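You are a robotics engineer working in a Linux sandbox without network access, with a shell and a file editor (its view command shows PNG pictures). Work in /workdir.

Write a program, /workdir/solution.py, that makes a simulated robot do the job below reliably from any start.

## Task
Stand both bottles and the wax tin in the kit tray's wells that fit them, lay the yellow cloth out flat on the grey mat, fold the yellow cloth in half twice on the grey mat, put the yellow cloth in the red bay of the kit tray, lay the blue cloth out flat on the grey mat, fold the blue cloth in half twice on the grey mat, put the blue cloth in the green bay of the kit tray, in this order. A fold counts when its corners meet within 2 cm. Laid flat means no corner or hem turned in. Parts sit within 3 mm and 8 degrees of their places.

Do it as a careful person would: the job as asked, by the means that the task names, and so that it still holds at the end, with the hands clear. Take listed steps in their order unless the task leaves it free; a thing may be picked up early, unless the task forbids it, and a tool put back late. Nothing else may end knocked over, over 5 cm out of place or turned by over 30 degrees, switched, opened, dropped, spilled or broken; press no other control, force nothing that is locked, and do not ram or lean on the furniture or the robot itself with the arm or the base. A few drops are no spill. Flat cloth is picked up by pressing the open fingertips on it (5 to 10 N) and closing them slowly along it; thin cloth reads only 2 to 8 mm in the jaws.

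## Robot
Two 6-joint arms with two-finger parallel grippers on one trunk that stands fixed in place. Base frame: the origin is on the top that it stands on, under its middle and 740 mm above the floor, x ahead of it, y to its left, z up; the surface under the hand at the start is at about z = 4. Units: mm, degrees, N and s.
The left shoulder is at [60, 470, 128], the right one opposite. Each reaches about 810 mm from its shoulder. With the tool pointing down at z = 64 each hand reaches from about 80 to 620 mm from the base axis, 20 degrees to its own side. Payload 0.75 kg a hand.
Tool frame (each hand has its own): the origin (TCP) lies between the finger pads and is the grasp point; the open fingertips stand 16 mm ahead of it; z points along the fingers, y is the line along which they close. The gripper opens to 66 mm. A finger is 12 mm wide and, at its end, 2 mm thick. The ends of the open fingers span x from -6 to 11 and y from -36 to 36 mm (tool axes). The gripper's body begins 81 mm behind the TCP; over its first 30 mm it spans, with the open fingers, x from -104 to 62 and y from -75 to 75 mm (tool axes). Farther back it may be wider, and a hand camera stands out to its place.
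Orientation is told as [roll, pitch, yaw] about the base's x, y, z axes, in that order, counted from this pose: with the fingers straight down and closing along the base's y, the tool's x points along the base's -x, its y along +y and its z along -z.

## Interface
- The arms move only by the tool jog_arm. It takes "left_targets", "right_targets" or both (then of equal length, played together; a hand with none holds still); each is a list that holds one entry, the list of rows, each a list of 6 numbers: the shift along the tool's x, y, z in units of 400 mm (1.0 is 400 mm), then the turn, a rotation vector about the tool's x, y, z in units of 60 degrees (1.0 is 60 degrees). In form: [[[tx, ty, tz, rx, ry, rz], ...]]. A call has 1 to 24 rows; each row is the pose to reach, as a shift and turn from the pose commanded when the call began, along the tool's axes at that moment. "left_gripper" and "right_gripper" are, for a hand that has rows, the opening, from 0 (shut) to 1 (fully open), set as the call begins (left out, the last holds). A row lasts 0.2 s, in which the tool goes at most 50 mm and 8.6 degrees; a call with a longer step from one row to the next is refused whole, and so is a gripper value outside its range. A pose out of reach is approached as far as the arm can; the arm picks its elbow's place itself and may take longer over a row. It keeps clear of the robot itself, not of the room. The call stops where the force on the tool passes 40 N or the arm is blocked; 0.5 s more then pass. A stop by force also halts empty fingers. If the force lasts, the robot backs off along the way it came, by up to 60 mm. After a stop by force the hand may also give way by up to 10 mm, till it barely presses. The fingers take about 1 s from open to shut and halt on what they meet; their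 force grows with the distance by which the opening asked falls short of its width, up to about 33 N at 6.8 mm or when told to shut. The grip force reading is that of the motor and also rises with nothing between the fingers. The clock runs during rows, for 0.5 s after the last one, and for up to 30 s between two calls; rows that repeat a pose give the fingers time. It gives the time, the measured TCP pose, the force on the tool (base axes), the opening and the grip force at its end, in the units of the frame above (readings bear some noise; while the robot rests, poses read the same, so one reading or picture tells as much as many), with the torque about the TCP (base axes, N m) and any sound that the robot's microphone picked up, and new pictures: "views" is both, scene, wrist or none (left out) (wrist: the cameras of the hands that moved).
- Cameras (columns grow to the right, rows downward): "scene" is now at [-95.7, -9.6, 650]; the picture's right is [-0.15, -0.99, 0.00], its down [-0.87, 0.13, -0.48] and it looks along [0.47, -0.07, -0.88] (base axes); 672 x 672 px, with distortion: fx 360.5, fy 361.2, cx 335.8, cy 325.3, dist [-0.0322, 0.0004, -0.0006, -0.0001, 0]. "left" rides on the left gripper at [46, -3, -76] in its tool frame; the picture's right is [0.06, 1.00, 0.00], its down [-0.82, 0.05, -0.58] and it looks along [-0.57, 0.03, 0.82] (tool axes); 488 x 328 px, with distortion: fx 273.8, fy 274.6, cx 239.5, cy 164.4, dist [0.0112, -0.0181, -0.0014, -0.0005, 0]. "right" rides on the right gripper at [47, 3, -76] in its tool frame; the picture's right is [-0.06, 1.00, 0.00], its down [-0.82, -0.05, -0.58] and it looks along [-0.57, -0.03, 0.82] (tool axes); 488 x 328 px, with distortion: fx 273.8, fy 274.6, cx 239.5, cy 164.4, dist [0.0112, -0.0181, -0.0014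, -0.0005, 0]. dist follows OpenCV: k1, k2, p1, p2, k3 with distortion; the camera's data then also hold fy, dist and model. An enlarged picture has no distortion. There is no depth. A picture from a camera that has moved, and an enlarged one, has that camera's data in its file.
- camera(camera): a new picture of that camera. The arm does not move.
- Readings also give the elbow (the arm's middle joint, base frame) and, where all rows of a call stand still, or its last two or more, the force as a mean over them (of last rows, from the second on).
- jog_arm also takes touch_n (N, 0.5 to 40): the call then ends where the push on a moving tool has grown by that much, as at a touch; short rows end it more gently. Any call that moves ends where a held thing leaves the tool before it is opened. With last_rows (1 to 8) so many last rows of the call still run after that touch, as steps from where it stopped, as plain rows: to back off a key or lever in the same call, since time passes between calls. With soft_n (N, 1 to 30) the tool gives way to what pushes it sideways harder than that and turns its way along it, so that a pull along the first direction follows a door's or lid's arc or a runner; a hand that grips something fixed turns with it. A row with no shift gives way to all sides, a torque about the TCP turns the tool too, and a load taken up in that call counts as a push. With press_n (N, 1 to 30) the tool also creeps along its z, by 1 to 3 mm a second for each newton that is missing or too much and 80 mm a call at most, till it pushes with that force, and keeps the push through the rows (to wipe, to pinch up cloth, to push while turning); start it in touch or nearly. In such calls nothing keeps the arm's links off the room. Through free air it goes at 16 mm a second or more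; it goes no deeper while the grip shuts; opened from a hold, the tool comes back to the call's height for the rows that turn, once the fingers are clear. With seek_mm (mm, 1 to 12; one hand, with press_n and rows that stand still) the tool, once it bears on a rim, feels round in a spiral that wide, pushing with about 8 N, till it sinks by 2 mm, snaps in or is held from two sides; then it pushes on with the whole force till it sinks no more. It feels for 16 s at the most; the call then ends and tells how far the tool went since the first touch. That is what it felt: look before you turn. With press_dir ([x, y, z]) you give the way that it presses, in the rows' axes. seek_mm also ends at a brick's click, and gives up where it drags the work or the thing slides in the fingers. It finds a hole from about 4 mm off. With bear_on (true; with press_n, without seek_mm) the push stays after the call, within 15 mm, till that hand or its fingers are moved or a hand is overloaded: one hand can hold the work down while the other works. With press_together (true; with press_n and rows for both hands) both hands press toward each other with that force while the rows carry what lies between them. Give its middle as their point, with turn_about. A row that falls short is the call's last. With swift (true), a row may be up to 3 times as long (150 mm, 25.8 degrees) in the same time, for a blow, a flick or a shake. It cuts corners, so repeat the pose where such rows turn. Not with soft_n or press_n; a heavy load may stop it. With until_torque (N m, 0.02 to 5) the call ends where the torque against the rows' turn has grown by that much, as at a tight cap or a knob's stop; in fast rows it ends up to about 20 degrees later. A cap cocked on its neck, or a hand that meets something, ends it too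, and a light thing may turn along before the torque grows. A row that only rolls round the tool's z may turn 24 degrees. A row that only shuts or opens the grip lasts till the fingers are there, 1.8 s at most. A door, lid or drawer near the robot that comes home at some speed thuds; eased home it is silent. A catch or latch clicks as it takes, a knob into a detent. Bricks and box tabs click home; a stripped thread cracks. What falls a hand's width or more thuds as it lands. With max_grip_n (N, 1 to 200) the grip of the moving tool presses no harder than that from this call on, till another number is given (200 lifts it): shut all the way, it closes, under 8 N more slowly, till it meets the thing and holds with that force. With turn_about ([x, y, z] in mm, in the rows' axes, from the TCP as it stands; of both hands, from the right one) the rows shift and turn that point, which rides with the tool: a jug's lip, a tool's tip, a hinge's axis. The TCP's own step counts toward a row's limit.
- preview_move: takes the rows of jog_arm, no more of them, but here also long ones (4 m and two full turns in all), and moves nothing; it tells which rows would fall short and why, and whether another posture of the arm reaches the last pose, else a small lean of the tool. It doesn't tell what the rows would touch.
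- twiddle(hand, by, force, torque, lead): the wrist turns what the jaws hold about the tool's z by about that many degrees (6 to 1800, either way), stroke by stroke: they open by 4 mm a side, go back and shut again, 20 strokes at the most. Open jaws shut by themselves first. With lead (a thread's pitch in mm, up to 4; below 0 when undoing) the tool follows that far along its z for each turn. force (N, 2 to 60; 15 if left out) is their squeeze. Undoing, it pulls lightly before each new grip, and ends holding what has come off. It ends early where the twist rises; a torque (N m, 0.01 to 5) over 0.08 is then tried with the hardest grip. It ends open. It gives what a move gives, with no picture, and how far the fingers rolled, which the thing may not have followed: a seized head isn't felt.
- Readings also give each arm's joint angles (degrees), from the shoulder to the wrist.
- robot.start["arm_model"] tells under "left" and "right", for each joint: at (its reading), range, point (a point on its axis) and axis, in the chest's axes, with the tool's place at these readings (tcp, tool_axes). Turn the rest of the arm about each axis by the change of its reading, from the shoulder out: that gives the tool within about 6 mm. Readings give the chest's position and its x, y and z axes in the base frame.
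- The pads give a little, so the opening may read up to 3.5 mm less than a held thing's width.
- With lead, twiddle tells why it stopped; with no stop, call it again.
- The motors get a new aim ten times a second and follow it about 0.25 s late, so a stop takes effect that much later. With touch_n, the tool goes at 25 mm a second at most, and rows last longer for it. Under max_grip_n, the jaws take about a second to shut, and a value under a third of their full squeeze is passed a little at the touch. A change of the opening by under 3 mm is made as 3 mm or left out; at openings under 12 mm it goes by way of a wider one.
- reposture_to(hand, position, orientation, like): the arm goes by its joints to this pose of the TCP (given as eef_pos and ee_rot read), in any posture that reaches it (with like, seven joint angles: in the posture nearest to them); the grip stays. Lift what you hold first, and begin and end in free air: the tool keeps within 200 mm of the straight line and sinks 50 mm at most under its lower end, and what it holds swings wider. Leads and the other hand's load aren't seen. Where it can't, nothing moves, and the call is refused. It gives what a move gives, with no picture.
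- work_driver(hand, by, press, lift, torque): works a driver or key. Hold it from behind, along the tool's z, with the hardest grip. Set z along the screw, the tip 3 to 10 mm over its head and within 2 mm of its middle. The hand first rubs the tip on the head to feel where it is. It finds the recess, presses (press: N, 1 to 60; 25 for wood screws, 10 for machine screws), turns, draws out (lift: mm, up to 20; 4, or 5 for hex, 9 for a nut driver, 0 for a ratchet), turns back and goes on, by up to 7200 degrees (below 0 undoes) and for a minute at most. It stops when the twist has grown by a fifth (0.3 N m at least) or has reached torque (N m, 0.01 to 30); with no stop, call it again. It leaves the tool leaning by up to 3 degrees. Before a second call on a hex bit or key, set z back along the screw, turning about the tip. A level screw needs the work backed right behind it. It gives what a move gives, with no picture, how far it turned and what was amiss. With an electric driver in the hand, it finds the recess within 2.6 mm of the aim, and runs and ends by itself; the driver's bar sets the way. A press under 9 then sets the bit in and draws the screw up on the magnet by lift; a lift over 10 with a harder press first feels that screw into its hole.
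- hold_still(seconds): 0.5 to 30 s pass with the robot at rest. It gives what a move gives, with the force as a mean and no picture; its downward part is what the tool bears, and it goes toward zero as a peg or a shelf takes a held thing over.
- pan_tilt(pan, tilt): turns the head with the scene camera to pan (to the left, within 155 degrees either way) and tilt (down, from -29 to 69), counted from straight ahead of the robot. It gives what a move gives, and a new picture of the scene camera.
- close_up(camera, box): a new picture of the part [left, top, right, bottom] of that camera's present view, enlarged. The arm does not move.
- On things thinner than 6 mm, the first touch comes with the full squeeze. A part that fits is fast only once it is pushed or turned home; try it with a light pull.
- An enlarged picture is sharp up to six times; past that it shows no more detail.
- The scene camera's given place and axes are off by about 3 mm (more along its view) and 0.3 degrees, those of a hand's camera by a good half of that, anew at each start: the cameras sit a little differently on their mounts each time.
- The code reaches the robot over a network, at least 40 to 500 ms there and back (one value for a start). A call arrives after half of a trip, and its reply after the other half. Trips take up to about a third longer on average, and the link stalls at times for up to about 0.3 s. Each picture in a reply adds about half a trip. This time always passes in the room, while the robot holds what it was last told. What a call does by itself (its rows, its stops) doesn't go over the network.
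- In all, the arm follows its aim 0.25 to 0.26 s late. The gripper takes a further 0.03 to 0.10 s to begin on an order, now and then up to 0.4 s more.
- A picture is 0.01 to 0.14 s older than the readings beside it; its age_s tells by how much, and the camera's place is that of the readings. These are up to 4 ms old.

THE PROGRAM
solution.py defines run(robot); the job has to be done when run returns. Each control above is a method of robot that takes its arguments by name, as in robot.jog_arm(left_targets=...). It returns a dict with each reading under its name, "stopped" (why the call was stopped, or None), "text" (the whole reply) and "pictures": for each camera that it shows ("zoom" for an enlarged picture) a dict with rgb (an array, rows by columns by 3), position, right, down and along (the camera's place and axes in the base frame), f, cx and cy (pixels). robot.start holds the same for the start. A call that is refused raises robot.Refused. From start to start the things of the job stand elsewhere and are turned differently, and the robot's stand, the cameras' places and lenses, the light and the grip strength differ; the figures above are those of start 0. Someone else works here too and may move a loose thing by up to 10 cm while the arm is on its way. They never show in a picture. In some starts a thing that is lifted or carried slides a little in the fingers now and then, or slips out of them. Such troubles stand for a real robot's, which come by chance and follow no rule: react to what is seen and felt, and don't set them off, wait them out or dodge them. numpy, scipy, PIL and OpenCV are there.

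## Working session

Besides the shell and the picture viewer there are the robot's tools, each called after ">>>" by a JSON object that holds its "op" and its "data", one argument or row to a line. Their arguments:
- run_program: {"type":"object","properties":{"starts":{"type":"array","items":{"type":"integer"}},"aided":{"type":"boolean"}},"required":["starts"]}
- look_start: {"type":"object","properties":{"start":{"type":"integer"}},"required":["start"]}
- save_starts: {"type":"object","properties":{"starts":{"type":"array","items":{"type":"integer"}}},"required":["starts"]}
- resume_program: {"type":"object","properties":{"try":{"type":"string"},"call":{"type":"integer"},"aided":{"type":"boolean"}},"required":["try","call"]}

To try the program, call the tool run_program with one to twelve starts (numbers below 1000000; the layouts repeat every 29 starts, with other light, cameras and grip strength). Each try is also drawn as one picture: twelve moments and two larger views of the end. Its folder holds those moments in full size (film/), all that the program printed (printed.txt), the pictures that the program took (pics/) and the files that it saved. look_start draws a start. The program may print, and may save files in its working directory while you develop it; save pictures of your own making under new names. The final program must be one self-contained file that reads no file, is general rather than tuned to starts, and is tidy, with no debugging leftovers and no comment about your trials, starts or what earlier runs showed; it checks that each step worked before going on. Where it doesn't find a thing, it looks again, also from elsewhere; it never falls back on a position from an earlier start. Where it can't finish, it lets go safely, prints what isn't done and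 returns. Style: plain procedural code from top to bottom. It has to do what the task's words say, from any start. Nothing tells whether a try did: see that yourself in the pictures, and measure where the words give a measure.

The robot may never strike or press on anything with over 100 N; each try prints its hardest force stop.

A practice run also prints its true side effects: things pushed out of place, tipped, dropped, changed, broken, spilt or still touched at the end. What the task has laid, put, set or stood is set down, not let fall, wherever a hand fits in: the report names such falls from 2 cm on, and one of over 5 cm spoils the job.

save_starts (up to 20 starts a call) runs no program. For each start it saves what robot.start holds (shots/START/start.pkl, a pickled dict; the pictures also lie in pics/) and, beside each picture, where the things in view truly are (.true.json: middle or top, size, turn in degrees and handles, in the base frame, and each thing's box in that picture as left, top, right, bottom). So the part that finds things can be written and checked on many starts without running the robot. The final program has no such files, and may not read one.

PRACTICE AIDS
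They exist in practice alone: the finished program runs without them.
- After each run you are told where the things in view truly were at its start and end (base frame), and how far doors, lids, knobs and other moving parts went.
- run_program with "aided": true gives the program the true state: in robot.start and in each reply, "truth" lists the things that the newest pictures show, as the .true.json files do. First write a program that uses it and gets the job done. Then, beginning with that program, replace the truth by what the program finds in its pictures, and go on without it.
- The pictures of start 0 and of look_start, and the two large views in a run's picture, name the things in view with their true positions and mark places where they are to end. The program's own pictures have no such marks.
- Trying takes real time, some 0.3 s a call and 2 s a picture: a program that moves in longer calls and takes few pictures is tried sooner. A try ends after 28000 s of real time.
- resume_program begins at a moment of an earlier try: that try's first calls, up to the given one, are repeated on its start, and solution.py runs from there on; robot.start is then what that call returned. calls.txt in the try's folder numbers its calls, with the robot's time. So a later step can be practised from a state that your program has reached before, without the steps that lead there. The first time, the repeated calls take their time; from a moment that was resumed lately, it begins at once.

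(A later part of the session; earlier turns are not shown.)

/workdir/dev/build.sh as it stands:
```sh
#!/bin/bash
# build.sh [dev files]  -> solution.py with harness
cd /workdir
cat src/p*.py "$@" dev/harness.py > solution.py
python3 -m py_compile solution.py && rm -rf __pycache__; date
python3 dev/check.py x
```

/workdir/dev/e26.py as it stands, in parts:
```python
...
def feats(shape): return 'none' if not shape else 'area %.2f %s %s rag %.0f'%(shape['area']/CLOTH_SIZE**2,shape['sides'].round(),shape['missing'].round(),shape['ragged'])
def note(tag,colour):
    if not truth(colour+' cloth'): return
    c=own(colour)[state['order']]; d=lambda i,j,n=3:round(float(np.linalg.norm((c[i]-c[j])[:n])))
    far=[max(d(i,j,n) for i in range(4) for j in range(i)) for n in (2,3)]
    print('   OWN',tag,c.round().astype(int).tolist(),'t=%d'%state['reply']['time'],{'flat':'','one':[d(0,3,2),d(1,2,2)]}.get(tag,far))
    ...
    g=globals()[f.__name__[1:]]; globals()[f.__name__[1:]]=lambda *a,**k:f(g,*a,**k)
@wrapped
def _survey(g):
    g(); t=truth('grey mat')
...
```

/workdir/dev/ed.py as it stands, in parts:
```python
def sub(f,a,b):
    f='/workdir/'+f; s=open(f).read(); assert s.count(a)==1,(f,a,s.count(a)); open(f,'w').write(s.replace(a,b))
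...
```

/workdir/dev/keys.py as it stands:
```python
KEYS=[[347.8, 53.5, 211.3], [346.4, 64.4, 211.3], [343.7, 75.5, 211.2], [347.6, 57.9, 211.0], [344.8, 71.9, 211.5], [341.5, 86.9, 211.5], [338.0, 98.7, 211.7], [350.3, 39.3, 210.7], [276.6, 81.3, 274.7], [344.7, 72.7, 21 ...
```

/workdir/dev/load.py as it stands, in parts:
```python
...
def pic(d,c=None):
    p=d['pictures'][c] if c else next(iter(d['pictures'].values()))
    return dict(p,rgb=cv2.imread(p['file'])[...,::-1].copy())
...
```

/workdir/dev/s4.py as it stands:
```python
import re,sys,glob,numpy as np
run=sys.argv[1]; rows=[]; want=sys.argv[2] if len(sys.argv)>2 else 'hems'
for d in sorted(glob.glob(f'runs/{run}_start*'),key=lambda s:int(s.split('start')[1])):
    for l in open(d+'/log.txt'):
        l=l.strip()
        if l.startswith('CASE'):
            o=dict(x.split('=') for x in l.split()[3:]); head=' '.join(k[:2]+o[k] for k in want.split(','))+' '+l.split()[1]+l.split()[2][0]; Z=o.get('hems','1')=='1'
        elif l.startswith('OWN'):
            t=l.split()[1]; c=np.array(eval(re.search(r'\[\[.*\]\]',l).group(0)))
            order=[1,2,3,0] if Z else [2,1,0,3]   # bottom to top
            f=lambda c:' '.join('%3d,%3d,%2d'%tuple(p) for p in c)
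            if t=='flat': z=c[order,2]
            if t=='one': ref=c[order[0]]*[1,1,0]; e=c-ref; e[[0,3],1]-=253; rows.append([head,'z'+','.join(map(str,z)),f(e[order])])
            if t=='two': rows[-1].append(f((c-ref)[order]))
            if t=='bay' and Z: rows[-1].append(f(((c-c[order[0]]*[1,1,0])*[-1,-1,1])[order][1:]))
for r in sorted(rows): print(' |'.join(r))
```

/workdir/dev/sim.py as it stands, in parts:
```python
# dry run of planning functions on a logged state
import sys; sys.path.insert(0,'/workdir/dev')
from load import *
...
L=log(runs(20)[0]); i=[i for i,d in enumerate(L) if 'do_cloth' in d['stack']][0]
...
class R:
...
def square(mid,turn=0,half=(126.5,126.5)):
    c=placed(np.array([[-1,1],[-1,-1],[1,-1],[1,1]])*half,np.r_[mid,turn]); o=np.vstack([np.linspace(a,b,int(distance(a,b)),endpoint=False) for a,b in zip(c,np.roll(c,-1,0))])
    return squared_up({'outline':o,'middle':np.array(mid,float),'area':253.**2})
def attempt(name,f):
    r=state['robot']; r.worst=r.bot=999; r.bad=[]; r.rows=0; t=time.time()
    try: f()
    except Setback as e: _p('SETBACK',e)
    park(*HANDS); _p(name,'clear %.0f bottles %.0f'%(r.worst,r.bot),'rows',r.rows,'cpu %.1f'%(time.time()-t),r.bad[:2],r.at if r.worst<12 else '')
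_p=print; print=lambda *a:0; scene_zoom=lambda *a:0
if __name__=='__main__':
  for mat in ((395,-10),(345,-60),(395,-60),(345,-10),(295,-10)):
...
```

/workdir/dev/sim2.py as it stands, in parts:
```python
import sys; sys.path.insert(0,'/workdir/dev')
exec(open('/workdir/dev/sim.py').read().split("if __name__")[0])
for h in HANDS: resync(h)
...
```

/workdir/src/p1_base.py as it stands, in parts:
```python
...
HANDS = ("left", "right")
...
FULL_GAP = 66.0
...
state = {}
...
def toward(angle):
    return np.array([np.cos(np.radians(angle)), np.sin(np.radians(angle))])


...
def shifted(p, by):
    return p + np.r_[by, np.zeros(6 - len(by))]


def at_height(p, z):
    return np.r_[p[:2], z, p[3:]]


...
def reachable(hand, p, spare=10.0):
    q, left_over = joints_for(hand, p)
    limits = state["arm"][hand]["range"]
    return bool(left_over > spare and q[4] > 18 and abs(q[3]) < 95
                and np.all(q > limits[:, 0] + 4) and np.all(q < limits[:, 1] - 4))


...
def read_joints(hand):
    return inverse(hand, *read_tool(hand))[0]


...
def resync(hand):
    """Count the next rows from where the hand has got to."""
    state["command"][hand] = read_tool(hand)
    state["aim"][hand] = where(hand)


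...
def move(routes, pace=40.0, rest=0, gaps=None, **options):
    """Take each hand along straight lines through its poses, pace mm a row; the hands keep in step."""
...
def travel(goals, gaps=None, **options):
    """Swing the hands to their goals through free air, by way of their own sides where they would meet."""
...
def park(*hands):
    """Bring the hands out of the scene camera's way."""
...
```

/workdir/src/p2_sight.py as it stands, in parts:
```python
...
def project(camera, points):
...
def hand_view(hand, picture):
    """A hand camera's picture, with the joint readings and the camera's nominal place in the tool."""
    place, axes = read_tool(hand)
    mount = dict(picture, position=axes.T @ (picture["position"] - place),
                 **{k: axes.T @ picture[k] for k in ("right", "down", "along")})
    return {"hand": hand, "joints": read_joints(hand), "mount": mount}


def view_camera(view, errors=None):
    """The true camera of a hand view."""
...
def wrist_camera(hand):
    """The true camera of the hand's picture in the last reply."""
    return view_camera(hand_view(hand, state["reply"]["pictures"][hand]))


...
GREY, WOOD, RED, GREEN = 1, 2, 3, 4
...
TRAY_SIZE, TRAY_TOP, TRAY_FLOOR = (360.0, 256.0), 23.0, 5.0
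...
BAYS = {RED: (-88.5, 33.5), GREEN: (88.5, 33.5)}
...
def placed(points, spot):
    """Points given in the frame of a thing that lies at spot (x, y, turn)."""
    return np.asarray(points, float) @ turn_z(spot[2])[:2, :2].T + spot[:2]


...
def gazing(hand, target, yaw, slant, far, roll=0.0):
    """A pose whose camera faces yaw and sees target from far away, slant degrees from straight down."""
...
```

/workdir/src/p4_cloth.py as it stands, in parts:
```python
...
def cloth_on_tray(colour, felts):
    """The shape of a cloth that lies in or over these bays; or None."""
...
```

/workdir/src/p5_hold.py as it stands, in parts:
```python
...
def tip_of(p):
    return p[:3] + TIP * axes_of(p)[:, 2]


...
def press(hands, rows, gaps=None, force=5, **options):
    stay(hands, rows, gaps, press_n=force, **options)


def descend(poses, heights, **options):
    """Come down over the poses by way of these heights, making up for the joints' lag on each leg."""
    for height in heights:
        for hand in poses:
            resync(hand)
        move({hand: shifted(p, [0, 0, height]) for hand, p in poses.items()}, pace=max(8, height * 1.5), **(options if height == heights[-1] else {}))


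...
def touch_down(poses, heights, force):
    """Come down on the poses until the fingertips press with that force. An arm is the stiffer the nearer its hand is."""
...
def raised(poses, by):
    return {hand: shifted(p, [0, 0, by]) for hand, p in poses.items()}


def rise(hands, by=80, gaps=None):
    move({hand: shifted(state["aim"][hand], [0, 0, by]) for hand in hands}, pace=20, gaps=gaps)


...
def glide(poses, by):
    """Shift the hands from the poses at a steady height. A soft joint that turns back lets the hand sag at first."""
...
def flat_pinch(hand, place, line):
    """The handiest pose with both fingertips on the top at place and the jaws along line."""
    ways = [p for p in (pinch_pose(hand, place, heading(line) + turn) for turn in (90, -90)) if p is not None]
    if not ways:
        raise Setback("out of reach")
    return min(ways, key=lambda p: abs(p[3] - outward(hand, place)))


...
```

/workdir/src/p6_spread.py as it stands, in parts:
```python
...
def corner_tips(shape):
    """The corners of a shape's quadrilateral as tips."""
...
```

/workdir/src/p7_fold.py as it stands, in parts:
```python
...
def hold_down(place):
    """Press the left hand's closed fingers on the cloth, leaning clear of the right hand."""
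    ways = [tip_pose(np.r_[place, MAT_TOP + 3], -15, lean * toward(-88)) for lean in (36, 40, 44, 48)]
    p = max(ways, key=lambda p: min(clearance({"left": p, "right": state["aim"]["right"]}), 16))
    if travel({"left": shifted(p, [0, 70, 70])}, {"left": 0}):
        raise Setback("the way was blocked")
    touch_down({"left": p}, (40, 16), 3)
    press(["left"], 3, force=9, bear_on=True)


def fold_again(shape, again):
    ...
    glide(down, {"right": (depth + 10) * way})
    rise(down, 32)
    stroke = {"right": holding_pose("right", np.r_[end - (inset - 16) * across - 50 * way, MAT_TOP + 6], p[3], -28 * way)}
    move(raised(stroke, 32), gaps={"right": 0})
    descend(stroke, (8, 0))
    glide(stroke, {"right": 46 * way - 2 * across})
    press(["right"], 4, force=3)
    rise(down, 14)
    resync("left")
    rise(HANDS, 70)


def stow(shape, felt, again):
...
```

```bash
cd /workdir; python3 - <<'EOF'
import sys; sys.path.insert(0,'/workdir/dev')
from ed import *
sub('src/p7_fold.py','''-15, lean * toward(-88)) for lean in (36, 40, 44, 48)]''','''-12, lean * toward(-92)) for lean in (36, 39, 42)]''')
sub('src/p7_fold.py','''    touch_down({"left": p}, (40, 16), 3)
''','''    resync("left")
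    move({"left": shifted(p, [0, 24, 36])})
    touch_down({"left": p}, (14,), 3)
''')
EOF
python3 dev/sim.py x 2>&1 | cut -c1-260
```

```text
[395. -10.   0.]
fold2 clear 13 bottles 119 rows 135 cpu 0.6 [('right', array([ 328., -161.,   29.,    2.,   19.,   20.]), array([ 1., 17., 44.]), 280)] 
fold2 clear 18 bottles 118 rows 136 cpu 0.6 [] 
[345. -60.   0.]
fold2 clear 22 bottles 126 rows 134 cpu 0.6 [] 
fold2 clear 22 bottles 126 rows 134 cpu 0.4 [] 
[395. -60.   0.]
fold2 clear 22 bottles 127 rows 135 cpu 0.4 [] 
fold2 clear 22 bottles 127 rows 135 cpu 0.5 [] 
[345. -10.   0.]
fold2 clear 18 bottles 119 rows 136 cpu 0.4 [] 
fold2 clear 22 bottles 116 rows 133 cpu 0.4 [] 
[295. -10.   0.]
fold2 clear 18 bottles 117 rows 136 cpu 0.5 [] 
fold2 clear 22 bottles 115 rows 133 cpu 0.4 [] 
```

```bash
cd /workdir; python3 dev/s4.py 032 hems,aside | grep "^he1"; grep -h "OWN \(bay\|two\)" runs/032_start*/log.txt | cut -c1-130 | head -40
```

```text
he1 as18 13y |z9,17,5,5 |  0,  0, 5  -5, 12,20  -4,  7,15  -8, -1,14 |  1,  4, 5  -3, 21,20 -31,-19, 9 -30, 17,14 | 58, 57,15  27,  6,12  37, 55,10
he1 as18 16b |z10,15,16,5 |  0,  0, 5  -6,  7,18 -10, -1,17  -5, -1, 7 |  0,  1, 5  -3,  8,15 -19, -5,10 -18,  1,14 |  2,  9,20 -18,-13, 6 -21, -8,14
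he1 as18 17y |z9,17,5,5 |  0,  0, 7   0,  6,22   3,  0,11   2,  2,11 |  2,  6, 5   1, 11,18 -16, -9,18 -22, -4,22 | -6, -7,20 -18,-28,19 -33,-23,20
he1 as18 20b |z5,16,7,13 |  0,  0, 5  -5, -4,16  -4,-10, 9  -5,  2, 5 |  1,  3, 6  -7, -4,17 -22, -3, 8 -24, -2,19 | -3,-16,15  -9,-17,13 -16,-16,23
he1 as18 21b |z5,12,14,5 |  0,  0,12  -4,  9,11  -2, -4,21  -1, -6,18 |  0,  2,10  -2, 17,14 -33,-32,11 -42, 66,22
he1 as18 21y |z15,5,9,17 |  0,  0, 5   1,  2, 6  -1, -3,12   4, -1, 5 | -3,  2, 5  -3,  4, 6 -16, -6,13 -18,  0,24 |  0,  1,10  -7,-15,15 -12,-13,26
he1 as32 15b |z7,5,13,7 |  0,  0, 9   1, -7,15   0,-19,17   1,  0, 9 |  1, -1, 5   1, -6,10 -11,  8, 8 -11, -7,15 |  4, -8, 6  -5, -6,12  -3,-21,20
he1 as32 15y |z17,5,5,5 |  0,  0, 5  -1,  5, 7   3,  5, 8   2,  1, 8 |  0,  0, 5   0,  5, 6 -19,-12,18 -24, -1,16 |  5,  4,12  -4,-20,19  -4,-14,20
he1 as32 19y |z16,28,5,12 |  0,  0, 5 -16,  7,33  -1, -3,12  -1,  0, 5 |  0, -2, 5  -3, -7,11 -14, -3,21 -10,  2,26 | -1,-13,11  -4, -8,23  -6,  8,28
he1 as32 23y |z15,13,13,14 |  0,  0, 5  -1,  5,18  -2, -1,15   1,  3, 5 |  1,  5, 5  -5, -1, 9 -17,-11, 6 -28,  6,26 |  0,-13,16  -4,-22,14 -14,-12,28
   OWN two [[239, -161, 8], [243, -157, 6], [243, -156, 5], [246, -155, 24]] t=623 [9, 19]
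   OWN bay [[261, -359, 6], [273, -348, 7], [271, -358, 11], [258, -354, 17]] t=665 [16, 19]
   OWN two [[341, -140, 14], [372, -153, 5], [368, -136, 20], [340, -176, 9]] t=468 [49, 50]
   OWN bay [[277, -261, 10], [314, -206, 6], [256, -263, 15], [287, -212, 12]] t=512 [81, 82]
   OWN two [[237, -155, 7], [246, -159, 7], [248, -152, 5], [247, -160, 7]] t=779 [11, 12]
   OWN bay [[408, -331, 13], [447, -348, 6], [490, -264, 6], [415, -340, 15]] t=824 [107, 107]
   OWN two [[236, -135, 12], [258, -149, 6], [244, -157, 12], [240, -119, 8]] t=463 [38, 38]
   OWN bay [[259, -336, 16], [277, -357, 6], [283, -374, 15], [257, -311, 16]] t=508 [68, 68]
   OWN two [[335, -158, 16], [359, -157, 5], [359, -152, 6], [340, -169, 18]] t=245 [25, 28]
   OWN bay [[262, -228, 20], [258, -242, 6], [253, -246, 12], [262, -222, 19]] t=288 [26, 27]
   OWN two [[232, -155, 17], [232, -149, 6], [236, -155, 7], [227, -144, 22]] t=580 [14, 21]
   OWN bay [[408, -345, 12], [540, -375, 6], [458, -273, 6], [407, -342, 8]] t=630 [137, 137]
   OWN two [[346, -157, 15], [358, -151, 5], [358, -156, 10], [346, -142, 8]] t=930 [18, 19]
   OWN bay [[427, -223, 20], [424, -244, 8], [420, -236, 6], [429, -238, 12]] t=973 [21, 24]
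   OWN two [[246, -178, 11], [242, -156, 5], [246, -154, 5], [243, -174, 9]] t=273 [24, 25]
   OWN bay [[294, -346, 6], [400, -256, 25], [368, -244, 6], [229, -355, 6]] t=326 [198, 199]
   OWN two [[353, -159, 14], [371, -159, 5], [368, -152, 15], [352, -165, 10]] t=609 [21, 21]
   OWN bay [[459, -229, 14], [438, -237, 6], [436, -246, 20], [456, -224, 6]] t=652 [30, 33]
   OWN two [[337, -161, 22], [361, -151, 5], [360, -146, 18], [343, -166, 18]] t=550 [27, 31]
   OWN bay [[280, -225, 20], [247, -248, 6], [253, -241, 20], [265, -220, 19]] t=601 [40, 43]
   OWN two [[244, -160, 17], [237, -160, 11], [239, -155, 6], [245, -160, 21]] t=910 [8, 17]
   OWN bay [[456, -355, 13], [451, -343, 9], [530, -329, 6], [432, -350, 19]] t=959 [100, 101]
   OWN two [[226, -215, 9], [215, -189, 6], [216, -197, 9], [239, -197, 22]] t=503 [28, 30]
   OWN two [[363, -159, 26], [373, -163, 5], [370, -168, 11], [359, -164, 21]] t=405 [14, 24]
   OWN bay [[266, -249, 28], [260, -241, 7], [261, -228, 11], [264, -233, 23]] t=458 [22, 27]
   OWN two [[256, -179, 5], [241, -157, 5], [244, -153, 5], [243, -171, 9]] t=353 [29, 29]
   OWN bay [[247, -356, 6], [261, -345, 6], [305, -260, 6], [245, -336, 18]] t=409 [112, 112]
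   OWN two [[346, -160, 19], [371, -155, 6], [363, -162, 17], [348, -161, 8]] t=758 [25, 29]
   OWN bay [[440, -236, 23], [424, -252, 11], [427, -236, 15], [433, -235, 13]] t=813 [23, 26]
   OWN two [[350, -161, 24], [365, -159, 5], [365, -157, 6], [352, -167, 13]] t=376 [16, 24]
   OWN bay [[275, -233, 26], [263, -246, 6], [263, -247, 10], [270, -231, 15]] t=417 [18, 27]
   OWN two [[324, -96, 22], [366, -160, 10], [364, -145, 14], [333, -194, 11]] t=825 [98, 99]
   OWN two [[208, -180, 5], [217, -195, 14], [220, -201, 5], [212, -171, 19]] t=781 [31, 34]
   OWN two [[339, -150, 26], [368, -151, 5], [362, -157, 9], [350, -167, 6]] t=363 [29, 36]
   OWN bay [[271, -242, 28], [257, -254, 9], [257, -241, 16], [261, -232, 14]] t=408 [22, 26]
   OWN two [[242, -176, 8], [242, -155, 6], [244, -161, 5], [236, -164, 12]] t=691 [21, 21]
   OWN bay [[428, -361, 17], [442, -336, 6], [489, -309, 10], [423, -355, 17]] t=733 [80, 81]
```

```bash
cd /workdir; cat >> dev/e26.py <<'EOF'
def peek(tag,corner,yaw,slant):
    ways=[p for p in (gazing('right',np.r_[corner,10],yaw+dy,slant+ds,far) for far in (190,215) for ds in (0,-8,-16) for dy in (0,-15,15)) if reachable('right',p,15) and tip_of(p)[2]>45]
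    if not ways: print('   NOPEEK'); return
    travel({'right':at_height(ways[0],max(ways[0][2],110))},{'right':FULL_GAP}); resync('right'); move({'right':ways[0]},rest=1,views='wrist')
    cam=wrist_camera('right'); px=project(cam,np.r_[corner,10]); x,y=np.clip(px-[90,70],0,[487-180,327-121]).astype(int)
    state['robot'].close_up(camera='right',box=[int(x),int(y),int(x)+180,int(y)+121]); print('   PEEK',tag); park('right')
def tamp(shape,kind):
    tip=corner_tips(shape)[0]; inward=tip['inward']
    p=shifted(flat_pinch('right',tip['place']+(20 if kind==0 else 55)*inward,inward),[0,0,TRAY_FLOOR+(4 if kind==0 else 9)])
    travel(raised({'right':p},60),{'right':12}); descend({'right':p},(20,7,0))
    if kind: glide({'right':p},{'right':-38*inward})
    press(['right'],5,force=8); rise(['right'],70)
@wrapped
def _see_folded(g,colour,folds,leeway):
    shape=g(colour,folds,leeway)
    if folds==2 and state.get('peeked')!=state['n']: state['peeked']=state['n']; peek('two',shape['corners'][2],135,38)
    return shape
@wrapped
def _lies_in_bay(g,colour,felt,leeway):
    ok=g(colour,felt,leeway)
    if ok and leeway!=1.7:
        shape=cloth_on_tray(colour,[felt]); peek('bay',shape['corners'][0],-45,30)
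        kind=(state['k']//2+state['n'])%2; print('   TAMP',kind); tamp(shape,kind); shape=cloth_on_tray(colour,[felt]); note('tamped',colour); print('   AFTER',feats(shape))
    return ok
EOF
dev/build.sh dev/keys.py dev/e26.py
cat > /tmp/a.py <<'EOF'
import sys; sys.argv=['x']
exec(open('/workdir/dev/sim.py').read().split("if __name__")[0])
s=open('/workdir/dev/e26.py').read(); exec(s[s.index('def peek'):s.index('@wrapped\ndef _see_folded')])
R.close_up=lambda s,**k:_p(k); wrist_camera=lambda h:view_camera({'hand':h,'joints':read_joints(h),'mount':MOUNT})
d=L[0]; keep=state['reply']; state['reply']=d; MOUNT=hand_view('right',pic(d,'right'))['mount']; state['mount']={'right':MOUNT}; state['reply']=keep
print=_p
for mat in ((395,-10),(345,-60),(295,-10)):
  state['mat']=np.r_[mat,0.]; state['tray']=np.r_[np.add(mat,[10,-320]),0.]
  for h in HANDS: resync(h)
  x=max(state['mat'][0]-148,215)+63; y=max(state['mat'][1]-20,-70)
  attempt('two',lambda:peek('two',np.array([x+63,y-126]),135,38))
  for felt in (RED,GREEN):
    sh=square(placed(BAYS[felt],state['tray']),0,(63,63))
    attempt('bay',lambda:peek('bay',sh['corners'][0],-45,30))
    attempt('tamp',lambda:tamp(sh,1))
EOF
python3 /tmp/a.py | cut -c1-200
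```

```text
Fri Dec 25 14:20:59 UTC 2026
undefined: set()
unused: ['_survey', '_find_cloth', '_spread', '_fold_flat', '_fold_again', '_stow', '_pinch', '_neat', '_let_go', '_off_wells', '_run', '_see_folded', '_lies_in_bay', 'tell'] []
{'camera': 'right', 'box': [151, 52, 331, 173]}
   PEEK two
two clear 465 bottles 143 rows 44 cpu 0.2 [] 
{'camera': 'right', 'box': [151, 52, 331, 173]}
   PEEK bay
bay clear 492 bottles 152 rows 22 cpu 0.1 [] 
tamp clear 517 bottles 63 rows 36 cpu 0.1 [] 
{'camera': 'right', 'box': [151, 52, 331, 173]}
   PEEK bay
bay clear 515 bottles 104 rows 22 cpu 0.1 [] 
tamp clear 558 bottles 42 rows 40 cpu 0.2 [] 
{'camera': 'right', 'box': [151, 52, 331, 173]}
   PEEK two
two clear 500 bottles 151 rows 44 cpu 0.2 [] 
{'camera': 'right', 'box': [151, 52, 331, 173]}
   PEEK bay
bay clear 546 bottles 152 rows 22 cpu 0.1 [] 
tamp clear 562 bottles 63 rows 32 cpu 0.1 [] 
{'camera': 'right', 'box': [151, 52, 331, 173]}
   PEEK bay
bay clear 551 bottles 104 rows 22 cpu 0.1 [] 
tamp clear 593 bottles 42 rows 36 cpu 0.1 [] 
{'camera': 'right', 'box': [151, 52, 331, 173]}
   PEEK two
two clear 461 bottles 132 rows 44 cpu 0.2 [] 
{'camera': 'right', 'box': [151, 52, 331, 173]}
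   PEEK bay
bay clear 505 bottles 152 rows 22 cpu 0.1 [] 
tamp clear 515 bottles 63 rows 36 cpu 0.1 [] 
{'camera': 'right', 'box': [151, 52, 331, 173]}
   PEEK bay
bay clear 495 bottles 104 rows 22 cpu 0.1 [] 
tamp clear 532 bottles 42 rows 36 cpu 0.1 [] 
```

>>> {"op": "run_program", "data": {
  "starts": [36,37,38,39,40,58,59,60,61,62,63,64],
  "aided": true
}}

```text
start 36: the program ran to its end; ended at 1423 s after 869 calls; force stops 0; side effects: none; picture: runs/033_start36/film.png
truly, at the start (base frame, mm): white polish bottle middle [375.0, -566.0, 55.0], turned -136.0 degrees; lemon oil bottle middle [516.0, -588.0, 43.0], turned 52.0 degrees; wax tin middle [211.0, -581.0, 17.0], turned 179.0 degrees; yellow cloth middle [177.0, 240.0, 17.0], its own corners [[174.0, 234.0, 1.0], [105.0, 203.0, 21.0], [241.0, 139.0, 1.0], [244.0, 333.0, 1.0]], 37% lying open; grey mat top [345.0, -60.0, 4.0], turned -90.0 degrees; red bay of the kit tray top [266.0, -347.0, 5.0], turned -90.0 degrees; blue cloth middle [478.0, 209.0, 13.0], its own corners [[403.0, 249.0, 3.0], [473.0, 192.0, 0.0], [562.0, 168.0, 1.0], [550.0, 290.0, 14.0]], 26% lying open; green bay of the kit tray top [443.0, -347.0, 5.0], turned -90.0 degrees; kit tray middle [355.0, -380.0, 12.0], turned -90.0 degrees
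truly, at the end (base frame, mm): white polish bottle middle [467.0, -470.0, 60.0], turned -118.0 degrees; lemon oil bottle middle [356.0, -469.0, 48.0], turned 65.0 degrees; wax tin middle [246.0, -470.0, 22.0], turned -146.0 degrees; yellow cloth middle [268.0, -340.0, 9.0], its own corners [[219.0, -277.0, 7.0], [219.0, -288.0, 6.0], [202.0, -285.0, 10.0], [219.0, -285.0, 6.0]], 27% lying open; grey mat top [345.0, -60.0, 4.0], turned -90.0 degrees; red bay of the kit tray top [267.0, -347.0, 5.0], turned -90.0 degrees; blue cloth middle [351.0, -41.0, 5.0], its own corners [[473.0, 76.0, 12.0], [476.0, -168.0, 18.0], [227.0, -165.0, 5.0], [227.0, 84.0, 14.0]], 96% lying open; green bay of the kit tray top [444.0, -347.0, 5.0], turned -90.0 degrees; kit tray middle [355.0, -380.0, 12.0], turned -90.0 degrees

start 37: the program ran to its end; ended at 1586 s after 878 calls; force stops 0; side effects: none; picture: runs/033_start37/film.png
truly, at the start (base frame, mm): white polish bottle middle [208.0, -515.0, 55.0], turned -150.0 degrees; lemon oil bottle middle [462.0, -502.0, 43.0], turned -141.0 degrees; wax tin middle [396.0, -630.0, 17.0], turned 77.0 degrees; yellow cloth middle [284.0, 319.0, 15.0], its own corners [[275.0, 334.0, 1.0], [227.0, 229.0, 1.0], [318.0, 206.0, 1.0], [369.0, 426.0, 5.0]], 43% lying open; grey mat top [395.0, -10.0, 4.0], turned -90.0 degrees; red bay of the kit tray top [316.0, -297.0, 5.0], turned -90.0 degrees; blue cloth middle [571.0, 243.0, 14.0], its own corners [[478.0, 259.0, 1.0], [556.0, 231.0, 1.0], [678.0, 226.0, 1.0], [621.0, 344.0, 1.0]], 31% lying open; green bay of the kit tray top [493.0, -297.0, 5.0], turned -90.0 degrees; kit tray middle [405.0, -330.0, 12.0], turned -90.0 degrees
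truly, at the end (base frame, mm): white polish bottle middle [515.0, -418.0, 60.0], turned -128.0 degrees; lemon oil bottle middle [404.0, -418.0, 48.0], turned -128.0 degrees; wax tin middle [295.0, -415.0, 22.0], turned 115.0 degrees; yellow cloth middle [301.0, -276.0, 10.0], its own corners [[251.0, -210.0, 13.0], [242.0, -211.0, 19.0], [244.0, -208.0, 19.0], [272.0, -234.0, 6.0]], 26% lying open; grey mat top [395.0, -10.0, 4.0], turned -90.0 degrees; red bay of the kit tray top [317.0, -293.0, 5.0], turned -91.0 degrees; blue cloth middle [571.0, 243.0, 14.0], its own corners [[478.0, 259.0, 1.0], [556.0, 231.0, 1.0], [678.0, 226.0, 1.0], [621.0, 344.0, 1.0]], 31% lying open; green bay of the kit tray top [494.0, -295.0, 5.0], turned -91.0 degrees; kit tray middle [405.0, -327.0, 12.0], turned -91.0 degrees

start 38: the program ran to its end; ended at 1410 s after 746 calls; force stops 0; side effects: none; picture: runs/033_start38/film.png
truly, at the start (base frame, mm): white polish bottle middle [350.0, -628.0, 55.0], turned 91.0 degrees; lemon oil bottle middle [600.0, -546.0, 43.0], turned -76.0 degrees; wax tin middle [421.0, -558.0, 17.0], turned -155.0 degrees; yellow cloth middle [252.0, 242.0, 14.0], its own corners [[230.0, 255.0, 1.0], [182.0, 176.0, 1.0], [240.0, 119.0, 5.0], [378.0, 304.0, 4.0]], 46% lying open; grey mat top [395.0, -10.0, 4.0], turned -90.0 degrees; red bay of the kit tray top [316.0, -297.0, 5.0], turned -90.0 degrees; blue cloth middle [501.0, 276.0, 13.0], its own corners [[417.0, 321.0, 1.0], [476.0, 266.0, 1.0], [604.0, 231.0, 1.0], [532.0, 268.0, 13.0]], 27% lying open; green bay of the kit tray top [493.0, -297.0, 5.0], turned -90.0 degrees
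truly, at the end (base frame, mm): white polish bottle middle [516.0, -419.0, 60.0], turned 126.0 degrees; lemon oil bottle middle [405.0, -419.0, 48.0], turned -59.0 degrees; wax tin middle [296.0, -420.0, 22.0], turned -129.0 degrees; yellow cloth middle [387.0, -27.0, 6.0], its own corners [[267.0, -151.0, 5.0], [264.0, 100.0, 5.0], [510.0, 95.0, 16.0], [499.0, -137.0, 18.0]], 97% lying open; grey mat top [395.0, -10.0, 4.0], turned -90.0 degrees; red bay of the kit tray top [317.0, -296.0, 5.0], turned -90.0 degrees; blue cloth middle [501.0, 276.0, 13.0], its own corners [[417.0, 321.0, 1.0], [476.0, 266.0, 1.0], [604.0, 231.0, 1.0], [532.0, 268.0, 13.0]], 27% lying open; green bay of the kit tray top [494.0, -296.0, 5.0], turned -90.0 degrees; kit tray middle [405.0, -330.0, 12.0], turned -90.0 degrees

start 39: the program ran to its end; ended at 1419 s after 700 calls; force stops 0; side effects: none; picture: runs/033_start39/film.png
truly, at the start (base frame, mm): white polish bottle middle [352.0, -521.0, 55.0], turned 57.0 degrees; lemon oil bottle middle [366.0, -592.0, 43.0], turned 113.0 degrees; wax tin middle [572.0, -539.0, 17.0], turned -10.0 degrees; yellow cloth middle [265.0, 298.0, 19.0], its own corners [[268.0, 308.0, 1.0], [197.0, 236.0, 1.0], [241.0, 198.0, 1.0], [374.0, 307.0, 3.0]], 33% lying open; grey mat top [395.0, -10.0, 4.0], turned -90.0 degrees; red bay of the kit tray top [317.0, -297.0, 5.0], turned -90.0 degrees; blue cloth middle [518.0, 340.0, 16.0], its own corners [[428.0, 351.0, 1.0], [500.0, 332.0, 1.0], [613.0, 303.0, 1.0], [548.0, 346.0, 26.0]], 25% lying open; green bay of the kit tray top [494.0, -297.0, 5.0], turned -90.0 degrees; kit tray middle [405.0, -330.0, 12.0], turned -90.0 degrees
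truly, at the end (base frame, mm): white polish bottle middle [516.0, -422.0, 60.0], turned 90.0 degrees; lemon oil bottle middle [405.0, -425.0, 48.0], turned 145.0 degrees; wax tin middle [296.0, -426.0, 22.0], turned 10.0 degrees; yellow cloth middle [388.0, -28.0, 6.0], its own corners [[505.0, -157.0, 8.0], [511.0, 81.0, 5.0], [272.0, 103.0, 5.0], [256.0, -146.0, 14.0]], 97% lying open; grey mat top [395.0, -10.0, 4.0], turned -90.0 degrees; red bay of the kit tray top [315.0, -303.0, 5.0], turned -89.0 degrees; blue cloth middle [518.0, 340.0, 16.0], its own corners [[428.0, 351.0, 1.0], [500.0, 332.0, 1.0], [613.0, 303.0, 1.0], [548.0, 346.0, 26.0]], 25% lying open; green bay of the kit tray top [492.0, -300.0, 5.0], turned -89.0 degrees; kit tray middle [404.0, -335.0, 12.0], turned -89.0 degrees

start 40: the program ran to its end; ended at 1415 s after 864 calls; force stops 0; side effects: none; picture: runs/033_start40/film.png
truly, at the start (base frame, mm): white polish bottle middle [487.0, -515.0, 55.0], turned 177.0 degrees; lemon oil bottle middle [530.0, -586.0, 43.0], turned -125.0 degrees; wax tin middle [355.0, -547.0, 17.0], turned -103.0 degrees; yellow cloth middle [277.0, 325.0, 15.0], its own corners [[269.0, 328.0, 1.0], [242.0, 235.0, 1.0], [299.0, 216.0, 1.0], [360.0, 433.0, 6.0]], 41% lying open; grey mat top [395.0, -10.0, 4.0], turned -90.0 degrees; red bay of the kit tray top [317.0, -297.0, 5.0], turned -90.0 degrees; blue cloth middle [565.0, 263.0, 14.0], its own corners [[470.0, 273.0, 1.0], [545.0, 260.0, 1.0], [678.0, 267.0, 1.0], [615.0, 357.0, 1.0]], 30% lying open; green bay of the kit tray top [494.0, -297.0, 5.0], turned -90.0 degrees; kit tray middle [405.0, -330.0, 12.0], turned -90.0 degrees
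truly, at the end (base frame, mm): white polish bottle middle [516.0, -422.0, 60.0], turned -169.0 degrees; lemon oil bottle middle [404.0, -425.0, 48.0], turned -101.0 degrees; wax tin middle [295.0, -427.0, 22.0], turned -71.0 degrees; yellow cloth middle [314.0, -298.0, 10.0], its own corners [[257.0, -234.0, 18.0], [261.0, -247.0, 7.0], [264.0, -236.0, 8.0], [262.0, -240.0, 8.0]], 26% lying open; grey mat top [395.0, -10.0, 4.0], turned -90.0 degrees; red bay of the kit tray top [313.0, -304.0, 5.0], turned -89.0 degrees; blue cloth middle [309.0, 155.0, 15.0], its own corners [[438.0, 244.0, 12.0], [260.0, 152.0, 16.0], [183.0, 68.0, 1.0], [288.0, 131.0, 5.0]], 30% lying open; green bay of the kit tray top [490.0, -299.0, 5.0], turned -89.0 degrees; kit tray middle [403.0, -335.0, 12.0], turned -89.0 degrees

start 58: the program ran to its end; ended at 1487 s after 892 calls; force stops 1, the hardest at 40 N; side effects: none; picture: runs/033_start58/film.png
truly, at the start (base frame, mm): white polish bottle middle [347.0, -538.0, 55.0], turned 105.0 degrees; lemon oil bottle middle [552.0, -510.0, 43.0], turned 119.0 degrees; wax tin middle [234.0, -532.0, 17.0], turned -158.0 degrees; yellow cloth middle [217.0, 231.0, 16.0], its own corners [[189.0, 256.0, 2.0], [171.0, 189.0, 36.0], [260.0, 122.0, 7.0], [281.0, 345.0, 5.0]], 40% lying open; grey mat top [345.0, -10.0, 4.0], turned -90.0 degrees; red bay of the kit tray top [266.0, -297.0, 5.0], turned -90.0 degrees; blue cloth middle [496.0, 291.0, 15.0], its own corners [[423.0, 325.0, 1.0], [485.0, 271.0, 1.0], [597.0, 254.0, 1.0], [527.0, 288.0, 33.0]], 23% lying open; green bay of the kit tray top [443.0, -297.0, 5.0], turned -90.0 degrees; kit tray middle [355.0, -330.0, 12.0], turned -90.0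 degrees
truly, at the end (base frame, mm): white polish bottle middle [466.0, -420.0, 60.0], turned 124.0 degrees; lemon oil bottle middle [355.0, -419.0, 48.0], turned 133.0 degrees; wax tin middle [246.0, -419.0, 22.0], turned -122.0 degrees; yellow cloth middle [271.0, -300.0, 9.0], its own corners [[208.0, -244.0, 15.0], [219.0, -239.0, 6.0], [218.0, -236.0, 6.0], [218.0, -253.0, 6.0]], 26% lying open; grey mat top [345.0, -10.0, 4.0], turned -90.0 degrees; red bay of the kit tray top [267.0, -296.0, 5.0], turned -90.0 degrees; blue cloth middle [452.0, -291.0, 13.0], its own corners [[386.0, -236.0, 14.0], [389.0, -246.0, 13.0], [404.0, -239.0, 7.0], [411.0, -240.0, 5.0]], 24% lying open; green bay of the kit tray top [444.0, -297.0, 5.0], turned -90.0 degrees; kit tray middle [355.0, -330.0, 12.0], turned -90.0 degrees

start 59: the program ran to its end; ended at 1417 s after 811 calls; force stops 0; side effects: none; picture: runs/033_start59/film.png
truly, at the start (base frame, mm): white polish bottle middle [180.0, -535.0, 55.0], turned 179.0 degrees; lemon oil bottle middle [386.0, -569.0, 43.0], turned -100.0 degrees; wax tin middle [266.0, -517.0, 17.0], turned 173.0 degrees; yellow cloth middle [287.0, 342.0, 17.0], its own corners [[278.0, 355.0, 1.0], [223.0, 269.0, 18.0], [318.0, 224.0, 1.0], [360.0, 449.0, 5.0]], 41% lying open; grey mat top [395.0, -10.0, 4.0], turned -90.0 degrees; red bay of the kit tray top [317.0, -297.0, 5.0], turned -90.0 degrees; blue cloth middle [554.0, 245.0, 14.0], its own corners [[470.0, 299.0, 1.0], [526.0, 255.0, 1.0], [649.0, 195.0, 1.0], [645.0, 319.0, 1.0]], 30% lying open; green bay of the kit tray top [494.0, -297.0, 5.0], turned -90.0 degrees; kit tray middle [405.0, -330.0, 12.0], turned -90.0 degrees
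truly, at the end (base frame, mm): white polish bottle middle [516.0, -421.0, 60.0], turned -145.0 degrees; lemon oil bottle middle [405.0, -420.0, 48.0], turned -74.0 degrees; wax tin middle [295.0, -420.0, 22.0], turned -161.0 degrees; yellow cloth middle [379.0, -21.0, 7.0], its own corners [[498.0, -133.0, 8.0], [260.0, -137.0, 7.0], [260.0, 101.0, 10.0], [493.0, 83.0, 15.0]], 91% lying open; grey mat top [395.0, -10.0, 4.0], turned -90.0 degrees; red bay of the kit tray top [317.0, -297.0, 5.0], turned -90.0 degrees; blue cloth middle [554.0, 245.0, 14.0], its own corners [[470.0, 299.0, 1.0], [526.0, 255.0, 1.0], [649.0, 195.0, 1.0], [645.0, 319.0, 1.0]], 30% lying open; green bay of the kit tray top [494.0, -297.0, 5.0], turned -90.0 degrees; kit tray middle [405.0, -331.0, 12.0], turned -90.0 degrees

start 60: the program ran to its end; ended at 1551 s after 918 calls; force stops 0; side effects: none; picture: runs/033_start60/film.png
truly, at the start (base frame, mm): white polish bottle middle [421.0, -581.0, 55.0], turned -85.0 degrees; lemon oil bottle middle [308.0, -534.0, 43.0], turned -30.0 degrees; wax tin middle [533.0, -538.0, 17.0], turned -53.0 degrees; yellow cloth middle [279.0, 255.0, 16.0], its own corners [[252.0, 277.0, 1.0], [199.0, 187.0, 2.0], [284.0, 133.0, 27.0], [386.0, 299.0, 4.0]], 40% lying open; grey mat top [395.0, -10.0, 4.0], turned -90.0 degrees; red bay of the kit tray top [316.0, -297.0, 5.0], turned -90.0 degrees; blue cloth middle [582.0, 227.0, 14.0], its own corners [[503.0, 284.0, 1.0], [554.0, 233.0, 1.0], [691.0, 173.0, 1.0], [640.0, 319.0, 1.0]], 32% lying open; green bay of the kit tray top [493.0, -297.0, 5.0], turned -90.0 degrees; kit tray middle [405.0, -330.0, 12.0], turned -90.0 degrees
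truly, at the end (base frame, mm): white polish bottle middle [516.0, -420.0, 60.0], turned -62.0 degrees; lemon oil bottle middle [405.0, -419.0, 48.0], turned -8.0 degrees; wax tin middle [295.0, -420.0, 22.0], turned -32.0 degrees; yellow cloth middle [328.0, -292.0, 12.0], its own corners [[272.0, -238.0, 31.0], [265.0, -243.0, 6.0], [268.0, -239.0, 7.0], [282.0, -263.0, 15.0]], 24% lying open; grey mat top [395.0, -10.0, 4.0], turned -90.0 degrees; red bay of the kit tray top [317.0, -297.0, 5.0], turned -90.0 degrees; blue cloth middle [582.0, 227.0, 14.0], its own corners [[503.0, 284.0, 1.0], [554.0, 233.0, 1.0], [691.0, 173.0, 1.0], [640.0, 319.0, 1.0]], 32% lying open; green bay of the kit tray top [494.0, -297.0, 5.0], turned -90.0 degrees; kit tray middle [405.0, -330.0, 12.0], turned -90.0 degrees

start 61: the program ran to its end; ended at 1445 s after 811 calls; force stops 0; side effects: none; picture: runs/033_start61/film.png
truly, at the start (base frame, mm): white polish bottle middle [267.0, -634.0, 55.0], turned 23.0 degrees; lemon oil bottle middle [460.0, -589.0, 43.0], turned 18.0 degrees; wax tin middle [583.0, -597.0, 17.0], turned -161.0 degrees; yellow cloth middle [246.0, 256.0, 15.0], its own corners [[248.0, 259.0, 1.0], [169.0, 234.0, 30.0], [237.0, 137.0, 1.0], [350.0, 284.0, 2.0]], 39% lying open; grey mat top [395.0, -60.0, 4.0], turned -90.0 degrees; red bay of the kit tray top [316.0, -347.0, 5.0], turned -90.0 degrees; blue cloth middle [548.0, 212.0, 15.0], its own corners [[459.0, 218.0, 1.0], [532.0, 197.0, 1.0], [639.0, 176.0, 1.0], [615.0, 298.0, 1.0]], 29% lying open; green bay of the kit tray top [493.0, -347.0, 5.0], turned -90.0 degrees
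truly, at the end (base frame, mm): white polish bottle middle [516.0, -470.0, 60.0], turned 62.0 degrees; lemon oil bottle middle [404.0, -470.0, 48.0], turned 34.0 degrees; wax tin middle [294.0, -469.0, 22.0], turned -147.0 degrees; yellow cloth middle [405.0, -47.0, 5.0], its own corners [[530.0, 80.0, 7.0], [281.0, 72.0, 12.0], [277.0, -174.0, 5.0], [530.0, -169.0, 16.0]], 100% lying open; grey mat top [395.0, -60.0, 4.0], turned -90.0 degrees; red bay of the kit tray top [316.0, -346.0, 5.0], turned -90.0 degrees; blue cloth middle [548.0, 212.0, 15.0], its own corners [[459.0, 218.0, 1.0], [532.0, 197.0, 1.0], [639.0, 176.0, 1.0], [615.0, 298.0, 1.0]], 29% lying open; green bay of the kit tray top [493.0, -347.0, 5.0], turned -90.0 degrees; kit tray middle [405.0, -380.0, 12.0], turned -90.0 degrees

start 62: the program ran to its end; ended at 1596 s after 790 calls; force stops 0; side effects: none; picture: runs/033_start62/film.png
truly, at the start (base frame, mm): white polish bottle middle [380.0, -519.0, 55.0], turned 83.0 degrees; lemon oil bottle middle [202.0, -551.0, 43.0], turned 93.0 degrees; wax tin middle [645.0, -528.0, 17.0], turned -30.0 degrees; yellow cloth middle [286.0, 326.0, 14.0], its own corners [[270.0, 340.0, 1.0], [186.0, 272.0, 2.0], [279.0, 204.0, 1.0], [377.0, 380.0, 1.0]], 43% lying open; grey mat top [395.0, -10.0, 4.0], turned -90.0 degrees; red bay of the kit tray top [316.0, -297.0, 5.0], turned -90.0 degrees; blue cloth middle [549.0, 260.0, 17.0], its own corners [[480.0, 307.0, 1.0], [532.0, 247.0, 1.0], [611.0, 166.0, 1.0], [550.0, 234.0, 42.0]], 25% lying open; green bay of the kit tray top [493.0, -297.0, 5.0], turned -90.0 degrees; kit tray middle [405.0, -330.0, 12.0], turned -90.0 degrees
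truly, at the end (base frame, mm): white polish bottle middle [516.0, -420.0, 60.0], turned 98.0 degrees; lemon oil bottle middle [404.0, -420.0, 48.0], turned 130.0 degrees; wax tin middle [295.0, -420.0, 22.0], turned -13.0 degrees; yellow cloth middle [321.0, -293.0, 10.0], its own corners [[268.0, -234.0, 21.0], [271.0, -238.0, 6.0], [277.0, -229.0, 8.0], [266.0, -229.0, 13.0]], 26% lying open; grey mat top [395.0, -10.0, 4.0], turned -90.0 degrees; red bay of the kit tray top [316.0, -297.0, 5.0], turned -90.0 degrees; blue cloth middle [549.0, 260.0, 17.0], its own corners [[480.0, 307.0, 1.0], [532.0, 247.0, 1.0], [611.0, 166.0, 1.0], [550.0, 234.0, 42.0]], 25% lying open; green bay of the kit tray top [493.0, -297.0, 5.0], turned -90.0 degrees; kit tray middle [405.0, -330.0, 12.0], turned -90.0 degrees

start 63: the program ran to its end; ended at 1410 s after 872 calls; force stops 0; side effects: none; picture: runs/033_start63/film.png
truly, at the start (base frame, mm): white polish bottle middle [129.0, -585.0, 55.0], turned -157.0 degrees; lemon oil bottle middle [321.0, -529.0, 43.0], turned -172.0 degrees; wax tin middle [471.0, -537.0, 17.0], turned 169.0 degrees; yellow cloth middle [137.0, 248.0, 16.0], its own corners [[136.0, 261.0, 1.0], [64.0, 190.0, 21.0], [114.0, 141.0, 6.0], [254.0, 308.0, 2.0]], 40% lying open; grey mat top [295.0, -10.0, 4.0], turned -90.0 degrees; red bay of the kit tray top [216.0, -297.0, 5.0], turned -90.0 degrees; blue cloth middle [465.0, 251.0, 14.0], its own corners [[390.0, 305.0, 1.0], [450.0, 246.0, 1.0], [547.0, 201.0, 1.0], [549.0, 335.0, 1.0]], 31% lying open; green bay of the kit tray top [393.0, -297.0, 5.0], turned -90.0 degrees
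truly, at the end (base frame, mm): white polish bottle middle [416.0, -420.0, 60.0], turned -90.0 degrees; lemon oil bottle middle [305.0, -419.0, 48.0], turned -147.0 degrees; wax tin middle [196.0, -420.0, 22.0], turned -162.0 degrees; yellow cloth middle [309.0, -7.0, 13.0], its own corners [[397.0, -124.0, 20.0], [298.0, 14.0, 29.0], [305.0, 115.0, 5.0], [295.0, 47.0, 9.0]], 34% lying open; grey mat top [295.0, -10.0, 4.0], turned -90.0 degrees; red bay of the kit tray top [217.0, -296.0, 5.0], turned -90.0 degrees; blue cloth middle [427.0, 219.0, 10.0], its own corners [[336.0, 255.0, 12.0], [415.0, 214.0, 1.0], [529.0, 218.0, 1.0], [477.0, 324.0, 1.0]], 32% lying open; green bay of the kit tray top [394.0, -296.0, 5.0], turned -90.0 degrees; kit tray middle [305.0, -330.0, 12.0], turned -90.0 degrees

start 64: the program ran to its end; ended at 1438 s after 845 calls; force stops 1, the hardest at 40 N; side effects: none; picture: runs/033_start64/film.png
truly, at the start (base frame, mm): white polish bottle middle [371.0, -511.0, 55.0], turned -114.0 degrees; lemon oil bottle middle [472.0, -568.0, 43.0], turned 166.0 degrees; wax tin middle [204.0, -515.0, 17.0], turned -61.0 degrees; yellow cloth middle [264.0, 292.0, 15.0], its own corners [[224.0, 283.0, 1.0], [223.0, 194.0, 2.0], [325.0, 186.0, 8.0], [317.0, 374.0, 1.0]], 42% lying open; grey mat top [395.0, -10.0, 4.0], turned -90.0 degrees; red bay of the kit tray top [316.0, -297.0, 5.0], turned -90.0 degrees; blue cloth middle [568.0, 302.0, 15.0], its own corners [[482.0, 286.0, 1.0], [562.0, 287.0, 1.0], [677.0, 333.0, 1.0], [564.0, 417.0, 1.0]], 32% lying open; green bay of the kit tray top [493.0, -297.0, 5.0], turned -90.0 degrees; kit tray middle [405.0, -330.0, 12.0], turned -90.0 degrees
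truly, at the end (base frame, mm): white polish bottle middle [516.0, -418.0, 60.0], turned -101.0 degrees; lemon oil bottle middle [405.0, -416.0, 48.0], turned -174.0 degrees; wax tin middle [295.0, -414.0, 22.0], turned -32.0 degrees; yellow cloth middle [386.0, -58.0, 9.0], its own corners [[293.0, -120.0, 5.0], [283.0, 32.0, 13.0], [501.0, 35.0, 13.0], [482.0, -97.0, 5.0]], 74% lying open; grey mat top [395.0, -10.0, 4.0], turned -90.0 degrees; red bay of the kit tray top [318.0, -292.0, 5.0], turned -91.0 degrees; blue cloth middle [568.0, 302.0, 15.0], its own corners [[482.0, 286.0, 1.0], [562.0, 287.0, 1.0], [677.0, 333.0, 1.0], [564.0, 417.0, 1.0]], 32% lying open; green bay of the kit tray top [495.0, -294.0, 5.0], turned -91.0 degrees; kit tray middle [406.0, -327.0, 12.0], turned -91.0 degrees
```

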